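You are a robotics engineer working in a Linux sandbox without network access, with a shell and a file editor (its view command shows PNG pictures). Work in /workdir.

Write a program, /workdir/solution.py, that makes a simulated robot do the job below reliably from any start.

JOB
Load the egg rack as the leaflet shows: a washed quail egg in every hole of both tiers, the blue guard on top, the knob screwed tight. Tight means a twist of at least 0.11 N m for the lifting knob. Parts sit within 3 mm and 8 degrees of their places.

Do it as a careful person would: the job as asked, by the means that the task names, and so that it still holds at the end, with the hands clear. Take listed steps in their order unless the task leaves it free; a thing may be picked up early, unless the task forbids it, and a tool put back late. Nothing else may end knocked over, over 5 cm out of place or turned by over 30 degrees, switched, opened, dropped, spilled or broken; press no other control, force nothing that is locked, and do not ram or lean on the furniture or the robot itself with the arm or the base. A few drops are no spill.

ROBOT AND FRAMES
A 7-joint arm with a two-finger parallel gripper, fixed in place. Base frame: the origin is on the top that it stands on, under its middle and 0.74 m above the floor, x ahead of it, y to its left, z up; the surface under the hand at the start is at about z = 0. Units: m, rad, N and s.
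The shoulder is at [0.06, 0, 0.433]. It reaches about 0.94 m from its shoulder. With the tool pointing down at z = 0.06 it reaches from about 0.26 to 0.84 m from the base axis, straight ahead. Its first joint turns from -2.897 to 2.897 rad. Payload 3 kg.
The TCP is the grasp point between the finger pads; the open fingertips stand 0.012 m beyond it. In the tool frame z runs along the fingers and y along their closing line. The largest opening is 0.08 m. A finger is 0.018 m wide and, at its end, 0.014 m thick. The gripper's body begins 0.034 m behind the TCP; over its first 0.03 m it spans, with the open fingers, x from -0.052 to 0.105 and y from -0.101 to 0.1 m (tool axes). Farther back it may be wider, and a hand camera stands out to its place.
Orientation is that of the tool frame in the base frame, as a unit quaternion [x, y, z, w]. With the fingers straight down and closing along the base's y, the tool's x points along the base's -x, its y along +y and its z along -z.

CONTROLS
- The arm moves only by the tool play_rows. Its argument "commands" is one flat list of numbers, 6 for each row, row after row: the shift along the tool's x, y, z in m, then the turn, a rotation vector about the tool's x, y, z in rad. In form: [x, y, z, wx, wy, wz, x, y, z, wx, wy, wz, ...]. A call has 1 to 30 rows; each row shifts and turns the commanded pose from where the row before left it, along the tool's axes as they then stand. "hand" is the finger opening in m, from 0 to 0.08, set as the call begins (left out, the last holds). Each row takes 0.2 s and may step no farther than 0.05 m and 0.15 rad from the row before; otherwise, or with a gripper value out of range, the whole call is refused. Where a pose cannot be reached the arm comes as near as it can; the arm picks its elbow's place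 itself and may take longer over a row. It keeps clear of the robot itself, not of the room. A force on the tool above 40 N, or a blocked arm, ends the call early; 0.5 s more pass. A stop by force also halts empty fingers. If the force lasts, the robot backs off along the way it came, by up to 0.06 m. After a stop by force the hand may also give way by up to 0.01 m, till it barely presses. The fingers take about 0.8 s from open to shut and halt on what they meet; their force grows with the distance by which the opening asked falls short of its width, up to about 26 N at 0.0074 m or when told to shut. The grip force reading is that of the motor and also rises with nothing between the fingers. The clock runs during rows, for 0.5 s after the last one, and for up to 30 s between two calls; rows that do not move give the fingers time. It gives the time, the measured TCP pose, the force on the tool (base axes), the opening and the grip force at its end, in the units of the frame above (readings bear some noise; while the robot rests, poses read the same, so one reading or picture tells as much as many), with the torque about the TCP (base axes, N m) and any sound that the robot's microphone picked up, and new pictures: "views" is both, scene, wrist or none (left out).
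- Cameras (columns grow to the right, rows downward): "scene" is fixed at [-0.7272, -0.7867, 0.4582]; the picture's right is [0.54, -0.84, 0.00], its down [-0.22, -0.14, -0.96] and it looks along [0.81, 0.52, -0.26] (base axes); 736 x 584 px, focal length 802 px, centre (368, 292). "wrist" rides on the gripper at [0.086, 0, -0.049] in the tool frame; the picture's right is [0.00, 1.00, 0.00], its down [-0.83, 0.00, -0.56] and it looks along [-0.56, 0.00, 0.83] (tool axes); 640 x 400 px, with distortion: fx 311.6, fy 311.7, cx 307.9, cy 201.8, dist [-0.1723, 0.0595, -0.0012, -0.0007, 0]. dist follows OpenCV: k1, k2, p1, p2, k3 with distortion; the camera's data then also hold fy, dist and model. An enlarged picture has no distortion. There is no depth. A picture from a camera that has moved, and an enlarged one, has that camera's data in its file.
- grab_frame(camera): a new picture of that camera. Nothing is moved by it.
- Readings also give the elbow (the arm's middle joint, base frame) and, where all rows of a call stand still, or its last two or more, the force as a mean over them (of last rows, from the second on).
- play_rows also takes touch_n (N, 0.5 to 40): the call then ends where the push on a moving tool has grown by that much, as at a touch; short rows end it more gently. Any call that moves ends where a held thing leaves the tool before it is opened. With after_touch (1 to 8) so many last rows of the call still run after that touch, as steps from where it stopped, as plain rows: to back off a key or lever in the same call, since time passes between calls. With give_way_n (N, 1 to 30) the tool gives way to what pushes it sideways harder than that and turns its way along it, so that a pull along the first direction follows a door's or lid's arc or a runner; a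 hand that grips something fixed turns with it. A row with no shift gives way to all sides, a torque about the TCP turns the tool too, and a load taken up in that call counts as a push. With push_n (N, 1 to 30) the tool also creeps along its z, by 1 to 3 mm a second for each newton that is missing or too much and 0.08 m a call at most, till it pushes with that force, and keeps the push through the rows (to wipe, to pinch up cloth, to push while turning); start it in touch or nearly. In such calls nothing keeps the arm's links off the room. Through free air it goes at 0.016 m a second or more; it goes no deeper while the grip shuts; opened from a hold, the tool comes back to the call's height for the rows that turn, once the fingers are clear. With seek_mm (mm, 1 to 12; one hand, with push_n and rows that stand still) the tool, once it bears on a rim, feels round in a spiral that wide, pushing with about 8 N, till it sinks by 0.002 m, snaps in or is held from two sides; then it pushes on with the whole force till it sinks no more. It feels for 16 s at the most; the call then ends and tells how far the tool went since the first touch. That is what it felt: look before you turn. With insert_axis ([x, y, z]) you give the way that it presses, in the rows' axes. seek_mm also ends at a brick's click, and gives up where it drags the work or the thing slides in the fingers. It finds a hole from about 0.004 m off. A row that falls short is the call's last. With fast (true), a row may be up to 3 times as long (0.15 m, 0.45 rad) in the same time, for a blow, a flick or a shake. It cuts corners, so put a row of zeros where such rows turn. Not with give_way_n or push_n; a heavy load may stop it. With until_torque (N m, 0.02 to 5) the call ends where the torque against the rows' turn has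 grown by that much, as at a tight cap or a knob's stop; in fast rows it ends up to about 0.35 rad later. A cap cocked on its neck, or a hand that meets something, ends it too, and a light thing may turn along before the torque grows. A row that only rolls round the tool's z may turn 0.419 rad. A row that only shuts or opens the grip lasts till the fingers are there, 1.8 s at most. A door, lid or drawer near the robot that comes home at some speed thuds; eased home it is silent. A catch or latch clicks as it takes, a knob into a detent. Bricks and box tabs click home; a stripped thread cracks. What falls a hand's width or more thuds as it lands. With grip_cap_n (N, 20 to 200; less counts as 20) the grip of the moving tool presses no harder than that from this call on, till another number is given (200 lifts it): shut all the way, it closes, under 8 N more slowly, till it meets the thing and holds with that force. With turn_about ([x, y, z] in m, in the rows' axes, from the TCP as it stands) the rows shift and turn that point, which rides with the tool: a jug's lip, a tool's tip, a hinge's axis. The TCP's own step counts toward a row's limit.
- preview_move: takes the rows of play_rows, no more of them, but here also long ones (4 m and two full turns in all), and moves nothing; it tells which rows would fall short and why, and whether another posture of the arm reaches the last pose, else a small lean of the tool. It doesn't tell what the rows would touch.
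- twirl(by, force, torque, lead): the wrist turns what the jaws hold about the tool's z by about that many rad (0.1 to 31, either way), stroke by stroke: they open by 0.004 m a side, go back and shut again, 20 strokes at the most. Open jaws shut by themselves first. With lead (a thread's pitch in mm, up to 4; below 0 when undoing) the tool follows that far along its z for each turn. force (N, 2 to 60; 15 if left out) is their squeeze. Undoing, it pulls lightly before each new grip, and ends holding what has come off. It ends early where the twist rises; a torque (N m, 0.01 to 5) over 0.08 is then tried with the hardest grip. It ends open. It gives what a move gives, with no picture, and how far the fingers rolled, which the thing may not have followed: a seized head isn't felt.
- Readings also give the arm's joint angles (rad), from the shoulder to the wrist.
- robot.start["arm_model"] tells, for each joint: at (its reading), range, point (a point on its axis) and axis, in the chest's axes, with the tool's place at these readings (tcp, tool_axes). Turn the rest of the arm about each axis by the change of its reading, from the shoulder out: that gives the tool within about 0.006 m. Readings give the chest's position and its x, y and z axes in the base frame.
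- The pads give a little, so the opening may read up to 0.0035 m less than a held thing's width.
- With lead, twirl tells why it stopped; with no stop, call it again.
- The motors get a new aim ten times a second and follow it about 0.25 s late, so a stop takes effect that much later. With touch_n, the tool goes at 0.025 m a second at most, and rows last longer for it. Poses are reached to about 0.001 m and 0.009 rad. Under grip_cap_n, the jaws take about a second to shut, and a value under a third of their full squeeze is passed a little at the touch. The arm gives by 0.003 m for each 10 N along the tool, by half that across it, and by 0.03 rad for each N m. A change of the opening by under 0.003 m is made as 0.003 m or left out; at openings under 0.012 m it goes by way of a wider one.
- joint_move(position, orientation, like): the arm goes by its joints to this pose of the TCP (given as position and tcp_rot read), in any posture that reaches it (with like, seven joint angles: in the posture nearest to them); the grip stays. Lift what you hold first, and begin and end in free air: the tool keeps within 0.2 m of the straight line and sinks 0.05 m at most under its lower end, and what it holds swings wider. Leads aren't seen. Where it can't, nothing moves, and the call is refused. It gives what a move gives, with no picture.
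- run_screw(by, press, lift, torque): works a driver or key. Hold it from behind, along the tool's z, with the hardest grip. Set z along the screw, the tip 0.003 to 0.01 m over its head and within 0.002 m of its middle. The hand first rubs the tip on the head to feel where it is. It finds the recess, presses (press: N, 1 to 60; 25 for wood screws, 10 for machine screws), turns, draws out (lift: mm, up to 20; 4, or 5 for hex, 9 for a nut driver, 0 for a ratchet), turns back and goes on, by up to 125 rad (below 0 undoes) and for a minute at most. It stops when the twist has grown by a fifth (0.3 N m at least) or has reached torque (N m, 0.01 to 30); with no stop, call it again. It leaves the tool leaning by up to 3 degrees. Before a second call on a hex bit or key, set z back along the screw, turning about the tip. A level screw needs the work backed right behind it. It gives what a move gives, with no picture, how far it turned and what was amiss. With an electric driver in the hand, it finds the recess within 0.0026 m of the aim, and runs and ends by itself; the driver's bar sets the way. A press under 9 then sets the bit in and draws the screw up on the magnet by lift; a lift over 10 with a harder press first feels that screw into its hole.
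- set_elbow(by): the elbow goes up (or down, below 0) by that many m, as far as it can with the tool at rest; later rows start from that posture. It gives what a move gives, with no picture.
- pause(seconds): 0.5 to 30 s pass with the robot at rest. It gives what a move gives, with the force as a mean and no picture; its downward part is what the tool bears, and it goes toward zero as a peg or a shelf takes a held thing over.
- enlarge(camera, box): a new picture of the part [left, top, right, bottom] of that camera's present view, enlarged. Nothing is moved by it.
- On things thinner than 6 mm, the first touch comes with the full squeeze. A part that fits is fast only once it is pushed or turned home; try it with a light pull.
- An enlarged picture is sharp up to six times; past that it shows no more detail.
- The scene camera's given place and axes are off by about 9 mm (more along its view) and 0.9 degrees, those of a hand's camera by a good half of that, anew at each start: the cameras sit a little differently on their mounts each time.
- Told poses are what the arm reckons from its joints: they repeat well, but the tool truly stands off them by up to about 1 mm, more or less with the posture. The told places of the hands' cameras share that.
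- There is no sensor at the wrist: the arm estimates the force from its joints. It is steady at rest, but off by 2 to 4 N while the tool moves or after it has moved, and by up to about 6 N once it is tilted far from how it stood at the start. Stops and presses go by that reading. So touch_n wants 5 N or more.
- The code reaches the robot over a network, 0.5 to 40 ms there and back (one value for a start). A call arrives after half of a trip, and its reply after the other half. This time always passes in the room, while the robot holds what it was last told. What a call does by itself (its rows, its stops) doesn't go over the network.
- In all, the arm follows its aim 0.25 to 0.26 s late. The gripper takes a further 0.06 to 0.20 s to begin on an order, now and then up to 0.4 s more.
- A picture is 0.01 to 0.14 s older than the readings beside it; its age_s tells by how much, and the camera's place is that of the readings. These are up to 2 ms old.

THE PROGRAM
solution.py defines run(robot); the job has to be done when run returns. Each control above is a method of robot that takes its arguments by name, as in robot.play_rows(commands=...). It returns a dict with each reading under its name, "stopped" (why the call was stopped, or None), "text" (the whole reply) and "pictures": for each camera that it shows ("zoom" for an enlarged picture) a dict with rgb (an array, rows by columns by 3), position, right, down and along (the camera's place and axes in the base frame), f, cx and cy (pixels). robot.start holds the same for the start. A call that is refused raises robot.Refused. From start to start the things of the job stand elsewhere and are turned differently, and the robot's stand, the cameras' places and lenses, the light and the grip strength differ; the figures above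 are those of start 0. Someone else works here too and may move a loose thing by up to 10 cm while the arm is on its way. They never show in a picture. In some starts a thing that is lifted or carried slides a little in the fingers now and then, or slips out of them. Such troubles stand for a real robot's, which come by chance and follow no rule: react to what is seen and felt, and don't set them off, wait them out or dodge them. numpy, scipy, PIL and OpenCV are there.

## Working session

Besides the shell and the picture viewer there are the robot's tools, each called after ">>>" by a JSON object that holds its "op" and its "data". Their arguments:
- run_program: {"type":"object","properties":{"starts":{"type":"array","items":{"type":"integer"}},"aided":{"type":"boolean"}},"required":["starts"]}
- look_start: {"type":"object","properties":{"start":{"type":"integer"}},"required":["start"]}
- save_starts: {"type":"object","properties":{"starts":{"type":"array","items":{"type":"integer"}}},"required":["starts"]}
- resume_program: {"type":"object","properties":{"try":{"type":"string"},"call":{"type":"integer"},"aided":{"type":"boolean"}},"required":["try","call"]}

Start 0 reads:
time: 0.0
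position: [0.5081, 0.234, 0.3215]
tcp_rot: [0.0, 1.0, 0.0, 0.0]
wrist_force: [0.0, 0.0, 0.0]
ft_torque: [0.0, 0.0, 0.0]
grip_width: 0.08
gripper_force: 0.0
joint angles: [0.482, 0.028, 0.0, 2.344, 0.0, 0.771, 0.482]
elbow: [0.1409, 0.042, 0.747]
chest position: [0.0001, -0.0002, 0.433]
chest axes: [[1.0, -0.0002, 0.0], [0.0002, 1.0, 0.0], [0.0, 0.0, 1.0]]
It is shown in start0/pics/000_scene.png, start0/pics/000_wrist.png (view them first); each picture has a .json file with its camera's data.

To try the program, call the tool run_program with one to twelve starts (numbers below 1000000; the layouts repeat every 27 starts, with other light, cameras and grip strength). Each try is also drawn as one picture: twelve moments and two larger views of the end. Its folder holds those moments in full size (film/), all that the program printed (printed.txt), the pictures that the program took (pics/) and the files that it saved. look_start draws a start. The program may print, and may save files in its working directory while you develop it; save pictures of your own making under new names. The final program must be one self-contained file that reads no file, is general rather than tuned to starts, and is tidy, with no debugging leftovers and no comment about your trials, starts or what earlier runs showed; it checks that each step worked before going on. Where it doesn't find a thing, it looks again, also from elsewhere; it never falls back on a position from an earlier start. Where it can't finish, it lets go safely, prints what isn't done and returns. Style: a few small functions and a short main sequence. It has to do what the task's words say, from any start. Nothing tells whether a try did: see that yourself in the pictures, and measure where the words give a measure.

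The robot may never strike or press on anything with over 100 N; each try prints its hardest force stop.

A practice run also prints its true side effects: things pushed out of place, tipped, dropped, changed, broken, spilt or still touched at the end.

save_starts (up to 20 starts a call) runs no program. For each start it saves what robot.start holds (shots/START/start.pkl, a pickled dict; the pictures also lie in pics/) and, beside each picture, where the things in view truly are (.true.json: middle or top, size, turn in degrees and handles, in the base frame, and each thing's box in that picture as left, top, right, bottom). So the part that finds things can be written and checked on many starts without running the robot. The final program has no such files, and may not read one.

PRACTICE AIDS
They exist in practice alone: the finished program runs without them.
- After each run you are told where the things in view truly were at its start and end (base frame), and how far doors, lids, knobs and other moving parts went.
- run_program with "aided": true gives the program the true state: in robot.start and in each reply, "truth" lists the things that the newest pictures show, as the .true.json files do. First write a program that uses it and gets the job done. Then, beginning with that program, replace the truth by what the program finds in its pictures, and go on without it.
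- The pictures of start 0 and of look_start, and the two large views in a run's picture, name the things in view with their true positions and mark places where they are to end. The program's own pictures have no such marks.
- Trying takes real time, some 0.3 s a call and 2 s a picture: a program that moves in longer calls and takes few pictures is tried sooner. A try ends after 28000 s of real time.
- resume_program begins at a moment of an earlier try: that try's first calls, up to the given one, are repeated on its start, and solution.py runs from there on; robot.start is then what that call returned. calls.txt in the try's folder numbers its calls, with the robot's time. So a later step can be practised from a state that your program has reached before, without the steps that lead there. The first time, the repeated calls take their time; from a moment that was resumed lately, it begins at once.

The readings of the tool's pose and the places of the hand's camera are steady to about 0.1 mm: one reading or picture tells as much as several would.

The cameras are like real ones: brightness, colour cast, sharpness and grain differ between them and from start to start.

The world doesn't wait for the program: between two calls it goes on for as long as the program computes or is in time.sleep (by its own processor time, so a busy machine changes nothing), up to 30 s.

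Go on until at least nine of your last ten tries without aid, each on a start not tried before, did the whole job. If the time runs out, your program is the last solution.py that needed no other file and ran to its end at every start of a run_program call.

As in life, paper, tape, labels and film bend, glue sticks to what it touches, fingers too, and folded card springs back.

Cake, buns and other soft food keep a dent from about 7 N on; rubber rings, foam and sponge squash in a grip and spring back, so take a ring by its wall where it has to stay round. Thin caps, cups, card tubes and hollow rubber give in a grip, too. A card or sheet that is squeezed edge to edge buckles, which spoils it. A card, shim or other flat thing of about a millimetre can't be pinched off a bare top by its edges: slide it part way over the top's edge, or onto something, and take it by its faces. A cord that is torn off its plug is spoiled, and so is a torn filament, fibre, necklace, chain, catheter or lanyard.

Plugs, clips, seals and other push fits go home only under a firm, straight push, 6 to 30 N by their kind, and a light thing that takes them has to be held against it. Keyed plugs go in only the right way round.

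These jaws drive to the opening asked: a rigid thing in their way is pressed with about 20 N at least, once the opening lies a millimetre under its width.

```bash
cd /workdir; ls -laR . | head -50; cat start0/pics/*.json; nproc; free -g; python3 -c "import cv2, numpy, scipy; print(cv2.__version__, numpy.__version__, scipy.__version__)"
```

```text
.:
total 16
drwxr-xr-x  4 agent agent 4096 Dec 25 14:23 .
drwxr-xr-x 22 root  root  4096 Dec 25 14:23 ..
drwxr-xr-x  2 agent agent 4096 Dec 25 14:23 pics
drwxr-xr-x  3 agent agent 4096 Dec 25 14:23 start0

./pics:
total 8
drwxr-xr-x 2 agent agent 4096 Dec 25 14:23 .
drwxr-xr-x 4 agent agent 4096 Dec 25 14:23 ..

./start0:
total 12
drwxr-xr-x 3 agent agent 4096 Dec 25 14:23 .
drwxr-xr-x 4 agent agent 4096 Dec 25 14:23 ..
drwxr-xr-x 2 agent agent 4096 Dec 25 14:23 pics

./start0/pics:
total 980
drwxr-xr-x 2 agent agent   4096 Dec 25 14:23 .
drwxr-xr-x 3 agent agent   4096 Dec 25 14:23 ..
-rw-r--r-- 1 agent agent    196 Jan  1  1970 000_scene.json
-rw-r--r-- 1 agent agent 615569 Jan  1  1970 000_scene.png
-rw-r--r-- 1 agent agent    275 Jan  1  1970 000_wrist.json
-rw-r--r-- 1 agent agent 367508 Jan  1  1970 000_wrist.png
{"position": [-0.7272, -0.7867, 0.4582], "right": [0.542, -0.8403, 0.0], "down": [-0.221, -0.1425, -0.9648], "along": [0.8108, 0.523, -0.263], "f": 802.3, "cx": 368.0, "cy": 292.0, "age_s": 0.027}{"position": [0.4213, 0.2336, 0.37], "right": [-0.0001, 1.0, -0.0005], "down": [0.8277, 0.0005, 0.5612], "along": [0.5612, -0.0003, -0.8277], "f": 311.6, "cx": 307.9, "cy": 201.8, "fy": 311.7, "dist": [-0.1723, 0.0595, -0.0012, -0.0007, 0], "model": "radial", "age_s": 0.024}2
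               total        used        free      shared  buff/cache   available
Mem:               3           0           3           0           0           3
Swap:              0           0           0
4.12.0 2.3.5 1.16.1
```

View /workdir/start0/pics/000_scene.png

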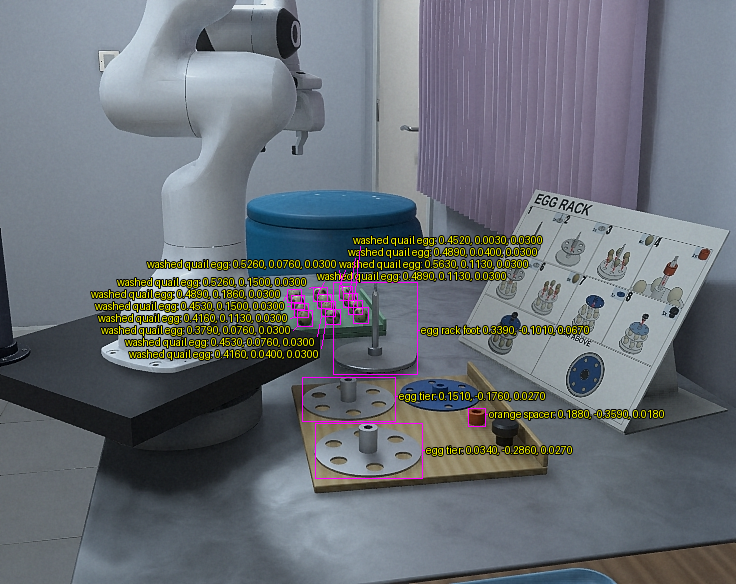

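View /workdir/start0/pics/000_wrist.png

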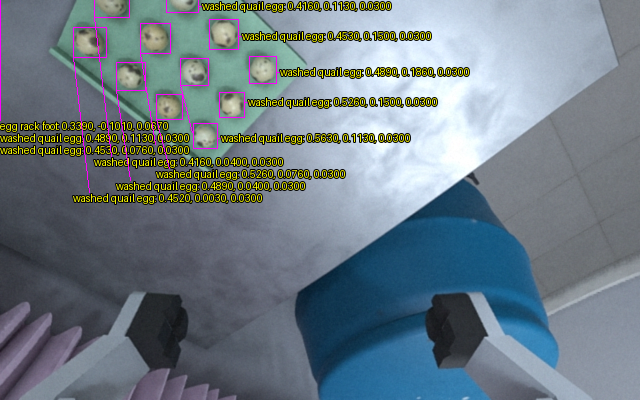

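>>> {"op": "save_starts", "data": {"starts": [0,1,2,3,4,5,6,7,8,9,10,11,12,13]}}

```text
shots/0: start.pkl, pics/000_scene.true.json, pics/000_wrist.true.json
shots/1: start.pkl, pics/000_scene.true.json, pics/000_wrist.true.json
shots/2: start.pkl, pics/000_scene.true.json, pics/000_wrist.true.json
shots/3: start.pkl, pics/000_scene.true.json, pics/000_wrist.true.json
shots/4: start.pkl, pics/000_scene.true.json, pics/000_wrist.true.json
shots/5: start.pkl, pics/000_scene.true.json, pics/000_wrist.true.json
shots/6: start.pkl, pics/000_scene.true.json, pics/000_wrist.true.json
shots/7: start.pkl, pics/000_scene.true.json, pics/000_wrist.true.json
shots/8: start.pkl, pics/000_scene.true.json, pics/000_wrist.true.json
shots/9: start.pkl, pics/000_scene.true.json, pics/000_wrist.true.json
shots/10: start.pkl, pics/000_scene.true.json, pics/000_wrist.true.json
shots/11: start.pkl, pics/000_scene.true.json, pics/000_wrist.true.json
shots/12: start.pkl, pics/000_scene.true.json, pics/000_wrist.true.json
shots/13: start.pkl, pics/000_scene.true.json, pics/000_wrist.true.json
```

```bash
cd /workdir; ls -R shots | head -30; cat shots/0/pics/*.true.json
```

```text
shots:
0
1
10
11
12
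13
2
3
4
5
6
7
8
9

shots/0:
pics
start.pkl

shots/0/pics:
000_scene.json
000_scene.png
000_scene.true.json
000_wrist.json
000_wrist.png
000_wrist.true.json

shots/1:
pics
{"time_s": 0.0, "things": [{"name": "egg rack foot", "centre": [0.339, -0.101, 0.067], "size": [0.14, 0.14, 0.134], "yaw": -126.0, "tilt": 0, "foot_top_z": [0.0, 0.134], "box": [333, 282, 417, 374]}, {"name": "egg tier", "centre": [0.151, -0.176, 0.027], "size": [0.131, 0.133, 0.033], "yaw": -137.0, "tilt": 0, "foot_top_z": [0.01, 0.043], "box": [302, 377, 395, 421]}, {"name": "washed quail egg", "centre": [0.489, 0.186, 0.03], "size": [0.027, 0.027, 0.034], "yaw": -135.0, "tilt": 0, "foot_top_z": [0.013, 0.047], "box": [287, 289, 301, 302]}, {"name": "washed quail egg", "centre": [0.453, 0.15, 0.03], "size": [0.027, 0.027, 0.034], "yaw": -45.0, "tilt": 0, "foot_top_z": [0.013, 0.047], "box": [291, 295, 304, 309]}, {"name": "washed quail egg", "centre": [0.416, 0.113, 0.03], "size": [0.027, 0.027, 0.034], "yaw": 45.0, "tilt": 0, "foot_top_z": [0.013, 0.047], "box": [294, 303, 308, 317]}, {"name": "washed quail egg", "centre": [0.379, 0.076, 0.03], "size": [0.027, 0.027, 0.034], "yaw": 135.0, "tilt": 0, "foot_top_z": [0.013, 0.047], "box": [297, 310, 312, 326]}, {"name": "washed quail egg", "centre": [0.526, 0.15, 0.03], "size": [0.027, 0.027, 0.034], "yaw": -135.0, "tilt": 0, "foot_top_z": [0.013, 0.047], "box": [313, 287, 327, 301]}, {"name": "washed quail egg", "centre": [0.489, 0.113, 0.03], "size": [0.027, 0.027, 0.034], "yaw": -45.0, "tilt": 0, "foot_top_z": [0.013, 0.047], "box": [317, 294, 331, 308]}, {"name": "egg tier", "centre": [0.034, -0.286, 0.027], "size": [0.131, 0.133, 0.033], "yaw": -137.0, "tilt": 0, "foot_top_z": [0.01, 0.043], "box": [315, 423, 422, 478]}, {"name": "washed quail egg",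 "centre": [0.453, 0.076, 0.03], "size": [0.027, 0.027, 0.034], "yaw": 45.0, "tilt": 0, "foot_top_z": [0.013, 0.047], "box": [321, 301, 335, 316]}, {"name": "washed quail egg", "centre": [0.416, 0.04, 0.03], "size": [0.027, 0.027, 0.034], "yaw": 135.0, "tilt": 0, "foot_top_z": [0.013, 0.047], "box": [325, 309, 340, 324]}, {"name": "washed quail egg", "centre": [0.563, 0.113, 0.03], "size": [0.027, 0.027, 0.034], "yaw": -135.0, "tilt": 0, "foot_top_z": [0.013, 0.047], "box": [339, 286, 352, 300]}, {"name": "washed quail egg", "centre": [0.526, 0.076, 0.03], "size": [0.027, 0.027, 0.034], "yaw": -45.0, "tilt": 0, "foot_top_z": [0.013, 0.047], "box": [343, 293, 357, 307]}, {"name": "washed quail egg", "centre": [0.489, 0.04, 0.03], "size": [0.027, 0.027, 0.034], "yaw": 45.0, "tilt": 0, "foot_top_z": [0.013, 0.047], "box": [348, 300, 362, 314]}, {"name": "washed quail egg", "centre": [0.452, 0.003, 0.03], "size": [0.027, 0.027, 0.034], "yaw": 135.0, "tilt": 0, "foot_top_z": [0.013, 0.047], "box": [353, 307, 368, 323]}, {"name": "orange spacer", "centre": [0.188, -0.359, 0.018], "size": [0.023, 0.022, 0.016], "yaw": 49.0, "tilt": 0, "foot_top_z": [0.01, 0.026], "box": [468, 408, 485, 426]}]}{"time_s": 0.0, "things": [{"name": "egg rack foot", "centre": [0.339, -0.101, 0.067], "size": [0.14, 0.14, 0.134], "yaw": -126.0, "tilt": 0, "foot_top_z": [0.0, 0.134], "box": [-37, -14, 7, -6]}, {"name": "egg tier", "centre": [0.151, -0.176, 0.027], "size": [0.131, 0.133, 0.033], "yaw": -137.0, "tilt": 0, "foot_top_z": [0.01, 0.043]}, {"name": "washed quail egg", "centre": [0.489, 0.186, 0.03], "size": [0.027, 0.027, 0.034], "yaw": -135.0, "tilt": 0, "foot_top_z": [0.013, 0.047], "box": [249, 56, 276, 83]}, {"name": "washed quail egg", "centre": [0.453, 0.15, 0.03], "size": [0.027, 0.027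, 0.034], "yaw": -45.0, "tilt": 0, "foot_top_z": [0.013, 0.047], "box": [209, 19, 238, 49]}, {"name": "washed quail egg", "centre": [0.416, 0.113, 0.03], "size": [0.027, 0.027, 0.034], "yaw": 45.0, "tilt": 0, "foot_top_z": [0.013, 0.047], "box": [166, -14, 198, 12]}, {"name": "washed quail egg", "centre": [0.379, 0.076, 0.03], "size": [0.027, 0.027, 0.034], "yaw": 135.0, "tilt": 0, "foot_top_z": [0.013, 0.047]}, {"name": "washed quail egg", "centre": [0.526, 0.15, 0.03], "size": [0.027, 0.027, 0.034], "yaw": -135.0, "tilt": 0, "foot_top_z": [0.013, 0.047], "box": [219, 92, 244, 117]}, {"name": "washed quail egg", "centre": [0.489, 0.113, 0.03], "size": [0.027, 0.027, 0.034], "yaw": -45.0, "tilt": 0, "foot_top_z": [0.013, 0.047], "box": [180, 58, 208, 85]}, {"name": "egg tier", "centre": [0.034, -0.286, 0.027], "size": [0.131, 0.133, 0.033], "yaw": -137.0, "tilt": 0, "foot_top_z": [0.01, 0.043]}, {"name": "washed quail egg", "centre": [0.453, 0.076, 0.03], "size": [0.027, 0.027, 0.034], "yaw": 45.0, "tilt": 0, "foot_top_z": [0.013, 0.047], "box": [140, 23, 170, 53]}, {"name": "washed quail egg", "centre": [0.416, 0.04, 0.03], "size": [0.027, 0.027, 0.034], "yaw": 135.0, "tilt": 0, "foot_top_z": [0.013, 0.047], "box": [94, -10, 129, 17]}, {"name": "washed quail egg", "centre": [0.563, 0.113, 0.03], "size": [0.027, 0.027, 0.034], "yaw": -135.0, "tilt": 0, "foot_top_z": [0.013, 0.047], "box": [193, 123, 217, 148]}, {"name": "washed quail egg", "centre": [0.526, 0.076, 0.03], "size": [0.027, 0.027, 0.034], "yaw": -45.0, "tilt": 0, "foot_top_z": [0.013, 0.047], "box": [156, 94, 182, 119]}, {"name": "washed quail egg", "centre": [0.489, 0.04, 0.03], "size": [0.027, 0.027, 0.034], "yaw": 45.0, "tilt": 0, "foot_top_z": [0.013, 0.047], "box": [116, 62, 145, 90]}, {"name": "washed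 quail egg", "centre": [0.452, 0.003, 0.03], "size": [0.027, 0.027, 0.034], "yaw": 135.0, "tilt": 0, "foot_top_z": [0.013, 0.047], "box": [73, 27, 106, 57]}, {"name": "orange spacer", "centre": [0.188, -0.359, 0.018], "size": [0.023, 0.022, 0.016], "yaw": 49.0, "tilt": 0, "foot_top_z": [0.01, 0.026]}]}
```

>>> {"op": "save_starts", "data": {"starts": [14,15,16,17,18,19,20,21,22,23,24,25,26,27,28,54]}}

```text
shots/14: start.pkl, pics/000_scene.true.json, pics/000_wrist.true.json
shots/15: start.pkl, pics/000_scene.true.json, pics/000_wrist.true.json
shots/16: start.pkl, pics/000_scene.true.json, pics/000_wrist.true.json
shots/17: start.pkl, pics/000_scene.true.json, pics/000_wrist.true.json
shots/18: start.pkl, pics/000_scene.true.json, pics/000_wrist.true.json
shots/19: start.pkl, pics/000_scene.true.json, pics/000_wrist.true.json
shots/20: start.pkl, pics/000_scene.true.json, pics/000_wrist.true.json
shots/21: start.pkl, pics/000_scene.true.json, pics/000_wrist.true.json
shots/22: start.pkl, pics/000_scene.true.json, pics/000_wrist.true.json
shots/23: start.pkl, pics/000_scene.true.json, pics/000_wrist.true.json
shots/24: start.pkl, pics/000_scene.true.json, pics/000_wrist.true.json
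shots/25: start.pkl, pics/000_scene.true.json, pics/000_wrist.true.json
shots/26: start.pkl, pics/000_scene.true.json, pics/000_wrist.true.json
shots/27: start.pkl, pics/000_scene.true.json, pics/000_wrist.true.json
shots/28: start.pkl, pics/000_scene.true.json, pics/000_wrist.true.json
shots/54: start.pkl, pics/000_scene.true.json, pics/000_wrist.true.json
```

```bash
cd /workdir; cat > /tmp/a.py <<'E'
import pickle, json, numpy as np, cv2
d=pickle.load(open('shots/0/start.pkl','rb'))
for k,v in d.items():
    if k!='pictures': print(k, v)
for k,v in d['pictures'].items():
    print(k,{a:(b if a!='rgb' else b.shape) for a,b in v.items()})
ims=[cv2.imread(f'shots/{i}/pics/000_scene.png') for i in range(14)]
print([i.shape for i in ims])
E
python3 /tmp/a.py
```

```text
stopped None
text time: 0.0
position: [0.5081, 0.234, 0.3215]
tcp_rot: [0.0, 1.0, 0.0, 0.0]
wrist_force: [0.0, 0.0, 0.0]
ft_torque: [0.0, 0.0, 0.0]
grip_width: 0.08
gripper_force: 0.0
joint angles: [0.482, 0.028, 0.0, 2.344, 0.0, 0.771, 0.482]
elbow: [0.1409, 0.042, 0.747]
chest position: [0.0001, -0.0002, 0.433]
chest axes: [[1.0, -0.0002, 0.0], [0.0002, 1.0, 0.0], [0.0, 0.0, 1.0]]
time 0.0
position [0.5081, 0.234, 0.3215]
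tcp_rot [0.0, 1.0, 0.0, 0.0]
wrist_force [0.0, 0.0, 0.0]
ft_torque [0.0, 0.0, 0.0]
grip_width 0.08
gripper_force 0.0
joint angles [0.482, 0.028, 0.0, 2.344, 0.0, 0.771, 0.482]
elbow [0.1409, 0.042, 0.747]
chest position [0.0001, -0.0002, 0.433]
chest axes [[1.0, -0.0002, 0.0], [0.0002, 1.0, 0.0], [0.0, 0.0, 1.0]]
arm_model {'at': [0.48154, 0.02723, 0.0, 2.3438, -0.0007, 0.77109, 0.48206], 'range': [[-2.86234, 2.86234], [-1.72788, 1.72788], [-2.86234, 2.86234], [0.10472, 3.03687], [-2.86234, 2.86234], [-0.57596, 3.12414], [-3.64774, 2.07694]], 'point': [[0.06, 0.0, 0.0], [0.06, 0.0, 0.0], [0.0676, 0.004, 0.3159], [0.1407, 0.0422, 0.3137], [0.4302, 0.1935, 0.0956], [0.4302, 0.1935, 0.0956], [0.5082, 0.2342, -0.0115]], 'axis': [[0.0, 0.0, 1.0], [-0.4631, 0.8863, 0.0], [0.0242, 0.0126, 0.9996], [-0.4632, 0.8863, 0.0], [0.6173, 0.3226, -0.7176], [-0.4636, 0.8861, -0.0004], [-0.0003, -0.0007, -1.0]], 'slides': [False, False, False, False, False, False, False], 'tcp': [0.5081, 0.2341, -0.1115], 'tool_axes': [[-1.0, 0.0, 0.0003], [0.0, 1.0, -0.0007], [-0.0003, -0.0007, -1.0]]}
scene {'position': array([-0.7272, -0.7867,  0.4582]), 'right': array([ 0.542 , -0.8403,  0.    ]), 'down': array([-0.221 , -0.1425, -0.9648]), 'along': array([ 0.8108,  0.523 , -0.263 ]), 'f': 802.3, 'cx': 368.0, 'cy': 292.0, 'age_s': 0.027, 'rgb': (584, 736, 3)}
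wrist {'position': array([0.4213, 0.2336, 0.37  ]), 'right': array([-1.e-04,  1.e+00, -5.e-04]), 'down': array([8.277e-01, 5.000e-04, 5.612e-01]), 'along': array([ 5.612e-01, -3.000e-04, -8.277e-01]), 'f': 311.6, 'cx': 307.9, 'cy': 201.8, 'fy': 311.7, 'dist': array([-0.1723,  0.0595, -0.0012, -0.0007,  0.    ]), 'model': 'radial', 'age_s': 0.024, 'rgb': (400, 640, 3)}
[(584, 736, 3), (584, 736, 3), (584, 736, 3), (584, 736, 3), (584, 736, 3), (584, 736, 3), (584, 736, 3), (584, 736, 3), (584, 736, 3), (584, 736, 3), (584, 736, 3), (584, 736, 3), (584, 736, 3), (584, 736, 3)]
```

```bash
cd /workdir; mkdir -p v; cat > /tmp/a.py <<'E'
import pickle, json, numpy as np, cv2
def sheet(name, idx, cam, cols, s):
    ims=[]
    for i in idx:
        im=cv2.imread(f'shots/{i}/pics/000_{cam}.png')
        im=cv2.resize(im,None,fx=s,fy=s,interpolation=cv2.INTER_AREA)
        cv2.putText(im,str(i),(5,25),0,0.9,(0,255,255),2)
        ims.append(im)
    while len(ims)%cols: ims.append(ims[0]*0)
    cv2.imwrite(name,np.vstack([np.hstack(ims[r:r+cols]) for r in range(0,len(ims),cols)]))
sheet('v/s1.png',range(0,9),'scene',3,0.85)
sheet('v/s2.png',range(9,18),'scene',3,0.85)
sheet('v/s3.png',range(18,27),'scene',3,0.85)
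sheet('v/w1.png',list(range(0,29))+[54],'wrist',5,0.6)
for i in list(range(29))+[54]:
    d=pickle.load(open(f'shots/{i}/start.pkl','rb'))
    t=json.load(open(f'shots/{i}/pics/000_scene.true.json'))['things']
    eggs=np.array([x['centre'] for x in t if 'egg' in x['name'] and 'quail' in x['name']])
    print(i,d['position'],d['tcp_rot'],'cam',d['pictures']['scene']['position'],d['pictures']['scene']['f'],'eggs',len(eggs),eggs.mean(0).round(3) if len(eggs) else None)
    print('    ',[(x['name'],x['centre'],x['yaw']) for x in t if 'quail' not in x['name']], set(x['name'] for x in t if 'quail' in x['name']))
E
python3 /tmp/a.py
```

```text
0 [0.5081, 0.234, 0.3215] [0.0, 1.0, 0.0, 0.0] cam [-0.7272 -0.7867  0.4582] 802.3 eggs 12 [0.471 0.095 0.03 ]
     [('egg rack foot', [0.339, -0.101, 0.067], -126.0), ('egg tier', [0.151, -0.176, 0.027], -137.0), ('egg tier', [0.034, -0.286, 0.027], -137.0), ('orange spacer', [0.188, -0.359, 0.018], 49.0)] {'washed quail egg'}
1 [0.4819, -0.0518, 0.2676] [0.0, 1.0, 0.0, -0.001] cam [0.1239 0.7773 0.6251] 633.5 eggs 12 [0.266 0.35  0.03 ]
     [('egg rack foot', [0.35, 0.132, 0.067], -82.0), ('egg tier', [0.221, -0.054, 0.027], -89.0), ('egg tier', [0.223, -0.214, 0.027], -89.0), ('orange spacer', [0.407, -0.135, 0.018], -89.0)] {'washed quail egg'}
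2 [0.4989, -0.1021, 0.3448] [0.0, 1.0, 0.0, 0.0] cam [0.0655 0.569  0.8536] 570.3 eggs 12 [0.266 0.35  0.03 ]
     [('egg rack foot', [0.329, 0.126, 0.067], 177.0), ('egg tier', [0.245, -0.043, 0.027], -90.0), ('egg tier', [0.245, -0.203, 0.027], -90.0), ('orange spacer', [0.412, -0.16, 0.018], -165.0)] {'washed quail egg'}
3 [0.4826, -0.0435, 0.2669] [0.001, 1.0, 0.0, -0.001] cam [ 0.9375 -0.0388  0.8707] 564.1 eggs 12 [0.242 0.267 0.03 ]
     [('egg rack foot', [0.463, 0.278, 0.067], -88.0), ('egg tier', [0.641, 0.237, 0.027], 2.0), ('egg tier', [0.801, 0.243, 0.027], 2.0), ('orange spacer', [0.733, 0.377, 0.018], 102.0)] {'washed quail egg'}
4 [0.4365, -0.2117, 0.2536] [-0.001, 1.0, 0.0, -0.001] cam [-0.2747 -0.4329  0.7684] 609.0 eggs 12 [0.471 0.095 0.03 ]
     [('egg rack foot', [0.348, -0.081, 0.067], -145.0), ('egg tier', [0.15, -0.176, 0.027], -137.0), ('egg tier', [0.034, -0.286, 0.027], -137.0), ('orange spacer', [0.15, -0.338, 0.018], -134.0)] {'washed quail egg'}
5 [0.4633, -0.1439, 0.3397] [0.0, 1.0, 0.0, 0.0] cam [0.4302 0.5307 0.7553] 748.2 eggs 12 [0.436 0.059 0.03 ]
     [('egg rack foot', [0.338, -0.142, 0.067], -146.0), ('egg tier', [0.141, -0.216, 0.027], -141.0), ('egg tier', [0.017, -0.317, 0.027], -141.0), ('orange spacer', [0.126, -0.406, 0.018], -138.0)] {'washed quail egg'}
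6 [0.5022, 0.2464, 0.2729] [0.0, 1.0, 0.0, 0.0] cam [-0.0626  0.549   0.801 ] 697.1 eggs 12 [0.266 0.3   0.03 ]
     [('egg rack foot', [0.382, 0.089, 0.067], 91.0), ('egg tier', [0.253, -0.092, 0.027], -89.0), ('egg tier', [0.255, -0.252, 0.027], -89.0), ('orange spacer', [0.375, -0.193, 0.018], -1.0)] {'washed quail egg'}
7 [0.4634, -0.1429, 0.3278] [-0.001, 1.0, 0.0, 0.0] cam [-0.0368  0.707   0.7495] 641.2 eggs 12 [0.266 0.35  0.03 ]
     [('egg rack foot', [0.347, 0.12, 0.067], -80.0), ('egg tier', [0.254, -0.07, 0.027], -92.0), ('egg tier', [0.248, -0.23, 0.027], -92.0), ('orange spacer', [0.411, -0.281, 0.018], 116.0)] {'washed quail egg'}
8 [0.4917, -0.0396, 0.3075] [0.001, 1.0, 0.0, -0.001] cam [0.6386 0.4996 0.6253] 659.8 eggs 12 [0.438 0.061 0.03 ]
     [('egg rack foot', [0.327, -0.157, 0.067], 135.0), ('egg tier', [0.131, -0.214, 0.027], -141.0), ('egg tier', [0.007, -0.315, 0.027], -141.0), ('orange spacer', [0.116, -0.414, 0.018], 19.0)] {'washed quail egg'}
9 [0.4501, 0.1797, 0.25] [0.0, 1.0, 0.0, 0.0] cam [-0.1676 -0.2316  0.8897] 583.7 eggs 12 [0.508 0.134 0.03 ]
     [('egg rack foot', [0.376, -0.063, 0.067], -135.0), ('egg tier', [0.213, -0.148, 0.027], -138.0), ('egg tier', [0.094, -0.255, 0.027], -138.0), ('orange spacer', [0.233, -0.306, 0.018], -82.0)] {'washed quail egg'}
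10 [0.438, -0.209, 0.3375] [0.0, 1.0, 0.0, 0.0] cam [0.0753 0.5445 0.8964] 551.6 eggs 12 [0.266 0.35  0.03 ]
     [('egg rack foot', [0.385, 0.13, 0.067], 22.0), ('egg tier', [0.228, -0.074, 0.027], -94.0), ('egg tier', [0.217, -0.234, 0.027], -94.0), ('orange spacer', [0.404, -0.219, 0.018], 19.0)] {'washed quail egg'}
11 [0.4846, -0.0312, 0.3313] [0.001, 1.0, 0.0, 0.0] cam [0.322  0.4747 0.8161] 787.7 eggs 12 [0.436 0.059 0.03 ]
     [('egg rack foot', [0.339, -0.141, 0.067], -33.0), ('egg tier', [0.134, -0.2, 0.027], -141.0), ('egg tier', [0.01, -0.301, 0.027], -141.0), ('orange spacer', [0.125, -0.352, 0.018], 159.0)] {'washed quail egg'}
12 [0.0228, 0.396, 0.2766] [0.0, 1.0, 0.0, 0.0] cam [-0.1174  0.8188  0.7496] 802.3 eggs 12 [0.266 0.55  0.03 ]
     [('egg rack foot', [0.275, 0.331, 0.067], -91.0), ('egg tier', [0.238, 0.121, 0.027], -85.0), ('egg tier', [0.252, -0.038, 0.027], -85.0), ('orange spacer', [0.35, -0.071, 0.018], 101.0)] {'washed quail egg'}
13 [0.4393, -0.281, 0.3122] [0.001, 1.0, 0.0, 0.0] cam [0.5996 1.1177 0.8204] 802.3 eggs 12 [0.648 0.271 0.03 ]
     [('egg rack foot', [0.518, 0.083, 0.067], -146.0), ('egg tier', [0.319, 0.008, 0.027], -132.0), ('egg tier', [0.212, -0.111, 0.027], -132.0), ('orange spacer', [0.359, -0.204, 0.018], -20.0)] {'washed quail egg'}
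14 [0.5174, 0.2136, 0.3323] [0.0, 1.0, 0.0, 0.0] cam [-0.04    1.0837  0.7621] 802.3 eggs 12 [0.266 0.35  0.03 ]
     [('egg rack foot', [0.37, 0.111, 0.067], -7.0), ('egg tier', [0.225, -0.078, 0.027], -92.0), ('egg tier', [0.221, -0.238, 0.027], -92.0), ('orange spacer', [0.336, -0.192, 0.018], -43.0)] {'washed quail egg'}
15 [0.5058, -0.1315, 0.3527] [0.0, 1.0, 0.0, 0.0] cam [0.5429 0.5407 0.6915] 664.4 eggs 12 [0.436 0.059 0.03 ]
     [('egg rack foot', [0.316, -0.14, 0.067], -122.0), ('egg tier', [0.13, -0.205, 0.027], -135.0), ('egg tier', [0.018, -0.319, 0.027], -135.0), ('orange spacer', [0.099, -0.486, 0.018], -26.0)] {'washed quail egg'}
16 [0.5429, 0.0774, 0.2862] [0.0, 1.0, 0.0, 0.0] cam [-0.3731 -0.4437  0.7192] 633.3 eggs 12 [0.446 0.07  0.03 ]
     [('egg rack foot', [0.299, -0.135, 0.067], -64.0), ('egg tier', [0.11, -0.22, 0.027], -130.0), ('egg tier', [0.006, -0.342, 0.027], -130.0), ('orange spacer', [0.099, -0.398, 0.018], -3.0)] {'washed quail egg'}
17 [0.4741, -0.1049, 0.2889] [0.0, 1.0, 0.0, 0.001] cam [-0.019   0.7172  0.6439] 677.0 eggs 12 [0.266 0.3   0.03 ]
     [('egg rack foot', [0.371, 0.075, 0.067], -72.0), ('egg tier', [0.244, -0.125, 0.027], -92.0), ('egg tier', [0.239, -0.285, 0.027], -92.0), ('orange spacer', [0.38, -0.251, 0.018], -92.0)] {'washed quail egg'}
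18 [0.5516, 0.0608, 0.2553] [0.0, 1.0, 0.0, 0.0] cam [-0.0863  0.7566  0.7025] 639.8 eggs 12 [0.265 0.457 0.03 ]
     [('egg rack foot', [0.391, 0.221, 0.067], -108.0), ('egg tier', [0.255, 0.033, 0.027], -94.0), ('egg tier', [0.243, -0.126, 0.027], -94.0), ('orange spacer', [0.342, -0.104, 0.018], -87.0)] {'washed quail egg'}
19 [0.2818, 0.3384, 0.3203] [0.0, 1.0, 0.0, 0.0] cam [-0.0827  0.9452  0.6513] 696.2 eggs 12 [0.266 0.55  0.03 ]
     [('egg rack foot', [0.332, 0.316, 0.067], -79.0), ('egg tier', [0.254, 0.141, 0.027], -91.0), ('egg tier', [0.251, -0.019, 0.027], -91.0), ('orange spacer', [0.354, -0.002, 0.018], 103.0)] {'washed quail egg'}
20 [0.5488, 0.1087, 0.253] [-0.001, 1.0, 0.0, 0.0] cam [ 0.1728 -0.6443  0.6719] 619.6 eggs 12 [0.266 0.35  0.03 ]
     [('egg rack foot', [0.312, 0.129, 0.067], -99.0), ('egg tier', [0.227, -0.08, 0.027], -85.0), ('egg tier', [0.241, -0.239, 0.027], -85.0), ('orange spacer', [0.393, -0.169, 0.018], -86.0)] {'washed quail egg'}
21 [0.4582, 0.3213, 0.3046] [-0.001, 1.0, 0.0, 0.0] cam [-0.0619  0.7331  0.8494] 669.1 eggs 12 [0.264 0.563 0.03 ]
     [('egg rack foot', [0.327, 0.331, 0.067], 162.0), ('egg tier', [0.256, 0.127, 0.027], -90.0), ('egg tier', [0.256, -0.033, 0.027], -90.0), ('orange spacer', [0.413, -0.012, 0.018], 109.0)] {'washed quail egg'}
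22 [0.3611, 0.4075, 0.3172] [-0.001, 1.0, 0.0, 0.0] cam [-0.0521  0.6018  0.7925] 729.9 eggs 12 [0.266 0.3   0.03 ]
     [('egg rack foot', [0.351, 0.077, 0.067], -65.0), ('egg tier', [0.256, -0.115, 0.027], -90.0), ('egg tier', [0.256, -0.275, 0.027], -90.0), ('orange spacer', [0.357, -0.339, 0.018], -9.0)] {'washed quail egg'}
23 [0.3821, -0.1803, 0.3252] [0.0, 1.0, 0.0, 0.0] cam [-0.0295  0.3077  0.7488] 679.6 eggs 12 [0.294 0.082 0.03 ]
     [('egg rack foot', [0.457, -0.075, 0.067], 24.0), ('egg tier', [0.568, -0.251, 0.027], -47.0), ('egg tier', [0.677, -0.369, 0.027], -47.0), ('orange spacer', [0.764, -0.22, 0.018], 69.0)] {'washed quail egg'}
24 [0.4805, -0.0699, 0.3134] [0.0, 1.0, 0.0, 0.001] cam [-0.0326  0.755   0.7426] 605.1 eggs 12 [0.266 0.45  0.03 ]
     [('egg rack foot', [0.302, 0.219, 0.067], 96.0), ('egg tier', [0.246, 0.03, 0.027], -87.0), ('egg tier', [0.255, -0.13, 0.027], -87.0), ('orange spacer', [0.371, -0.148, 0.018], 180.0)] {'washed quail egg'}
25 [0.4677, 0.1289, 0.3228] [0.0, 1.0, 0.0, 0.0] cam [-0.0718  0.6648  0.7698] 671.2 eggs 12 [0.268 0.349 0.03 ]
     [('egg rack foot', [0.36, 0.131, 0.067], 104.0), ('egg tier', [0.231, -0.066, 0.027], -90.0), ('egg tier', [0.231, -0.226, 0.027], -90.0), ('orange spacer', [0.351, -0.289, 0.018], 140.0)] {'washed quail egg'}
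26 [0.5039, 0.2253, 0.3034] [0.0, 1.0, 0.0, 0.0] cam [-0.064   0.6058  0.7912] 693.2 eggs 12 [0.266 0.35  0.03 ]
     [('egg rack foot', [0.389, 0.128, 0.067], -77.0), ('egg tier', [0.253, -0.057, 0.027], -88.0), ('egg tier', [0.257, -0.217, 0.027], -88.0), ('orange spacer', [0.378, -0.162, 0.018], 1.0)] {'washed quail egg'}
27 [0.4659, -0.1345, 0.3193] [0.0, 1.0, 0.0, 0.0] cam [-0.4186 -0.4214  0.6606] 681.1 eggs 12 [0.471 0.095 0.03 ]
     [('egg rack foot', [0.339, -0.101, 0.067], -126.0), ('egg tier', [0.151, -0.176, 0.027], -137.0), ('egg tier', [0.034, -0.286, 0.027], -137.0), ('orange spacer', [0.188, -0.359, 0.018], 49.0)] {'washed quail egg'}
28 [0.4844, -0.0209, 0.3252] [0.0, 1.0, 0.0, -0.001] cam [0.1233 0.801  0.5844] 650.9 eggs 12 [0.266 0.35  0.03 ]
     [('egg rack foot', [0.35, 0.132, 0.067], -82.0), ('egg tier', [0.221, -0.054, 0.027], -89.0), ('egg tier', [0.223, -0.214, 0.027], -89.0), ('orange spacer', [0.407, -0.135, 0.018], -89.0)] {'washed quail egg'}
54 [0.4311, -0.1246, 0.2909] [0.0, 1.0, 0.0, 0.0] cam [-0.2109 -0.3347  0.9072] 580.7 eggs 12 [0.471 0.095 0.03 ]
     [('egg rack foot', [0.339, -0.101, 0.067], -126.0), ('egg tier', [0.151, -0.176, 0.027], -137.0), ('egg tier', [0.034, -0.286, 0.027], -137.0), ('orange spacer', [0.188, -0.359, 0.018], 49.0)] {'washed quail egg'}
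```

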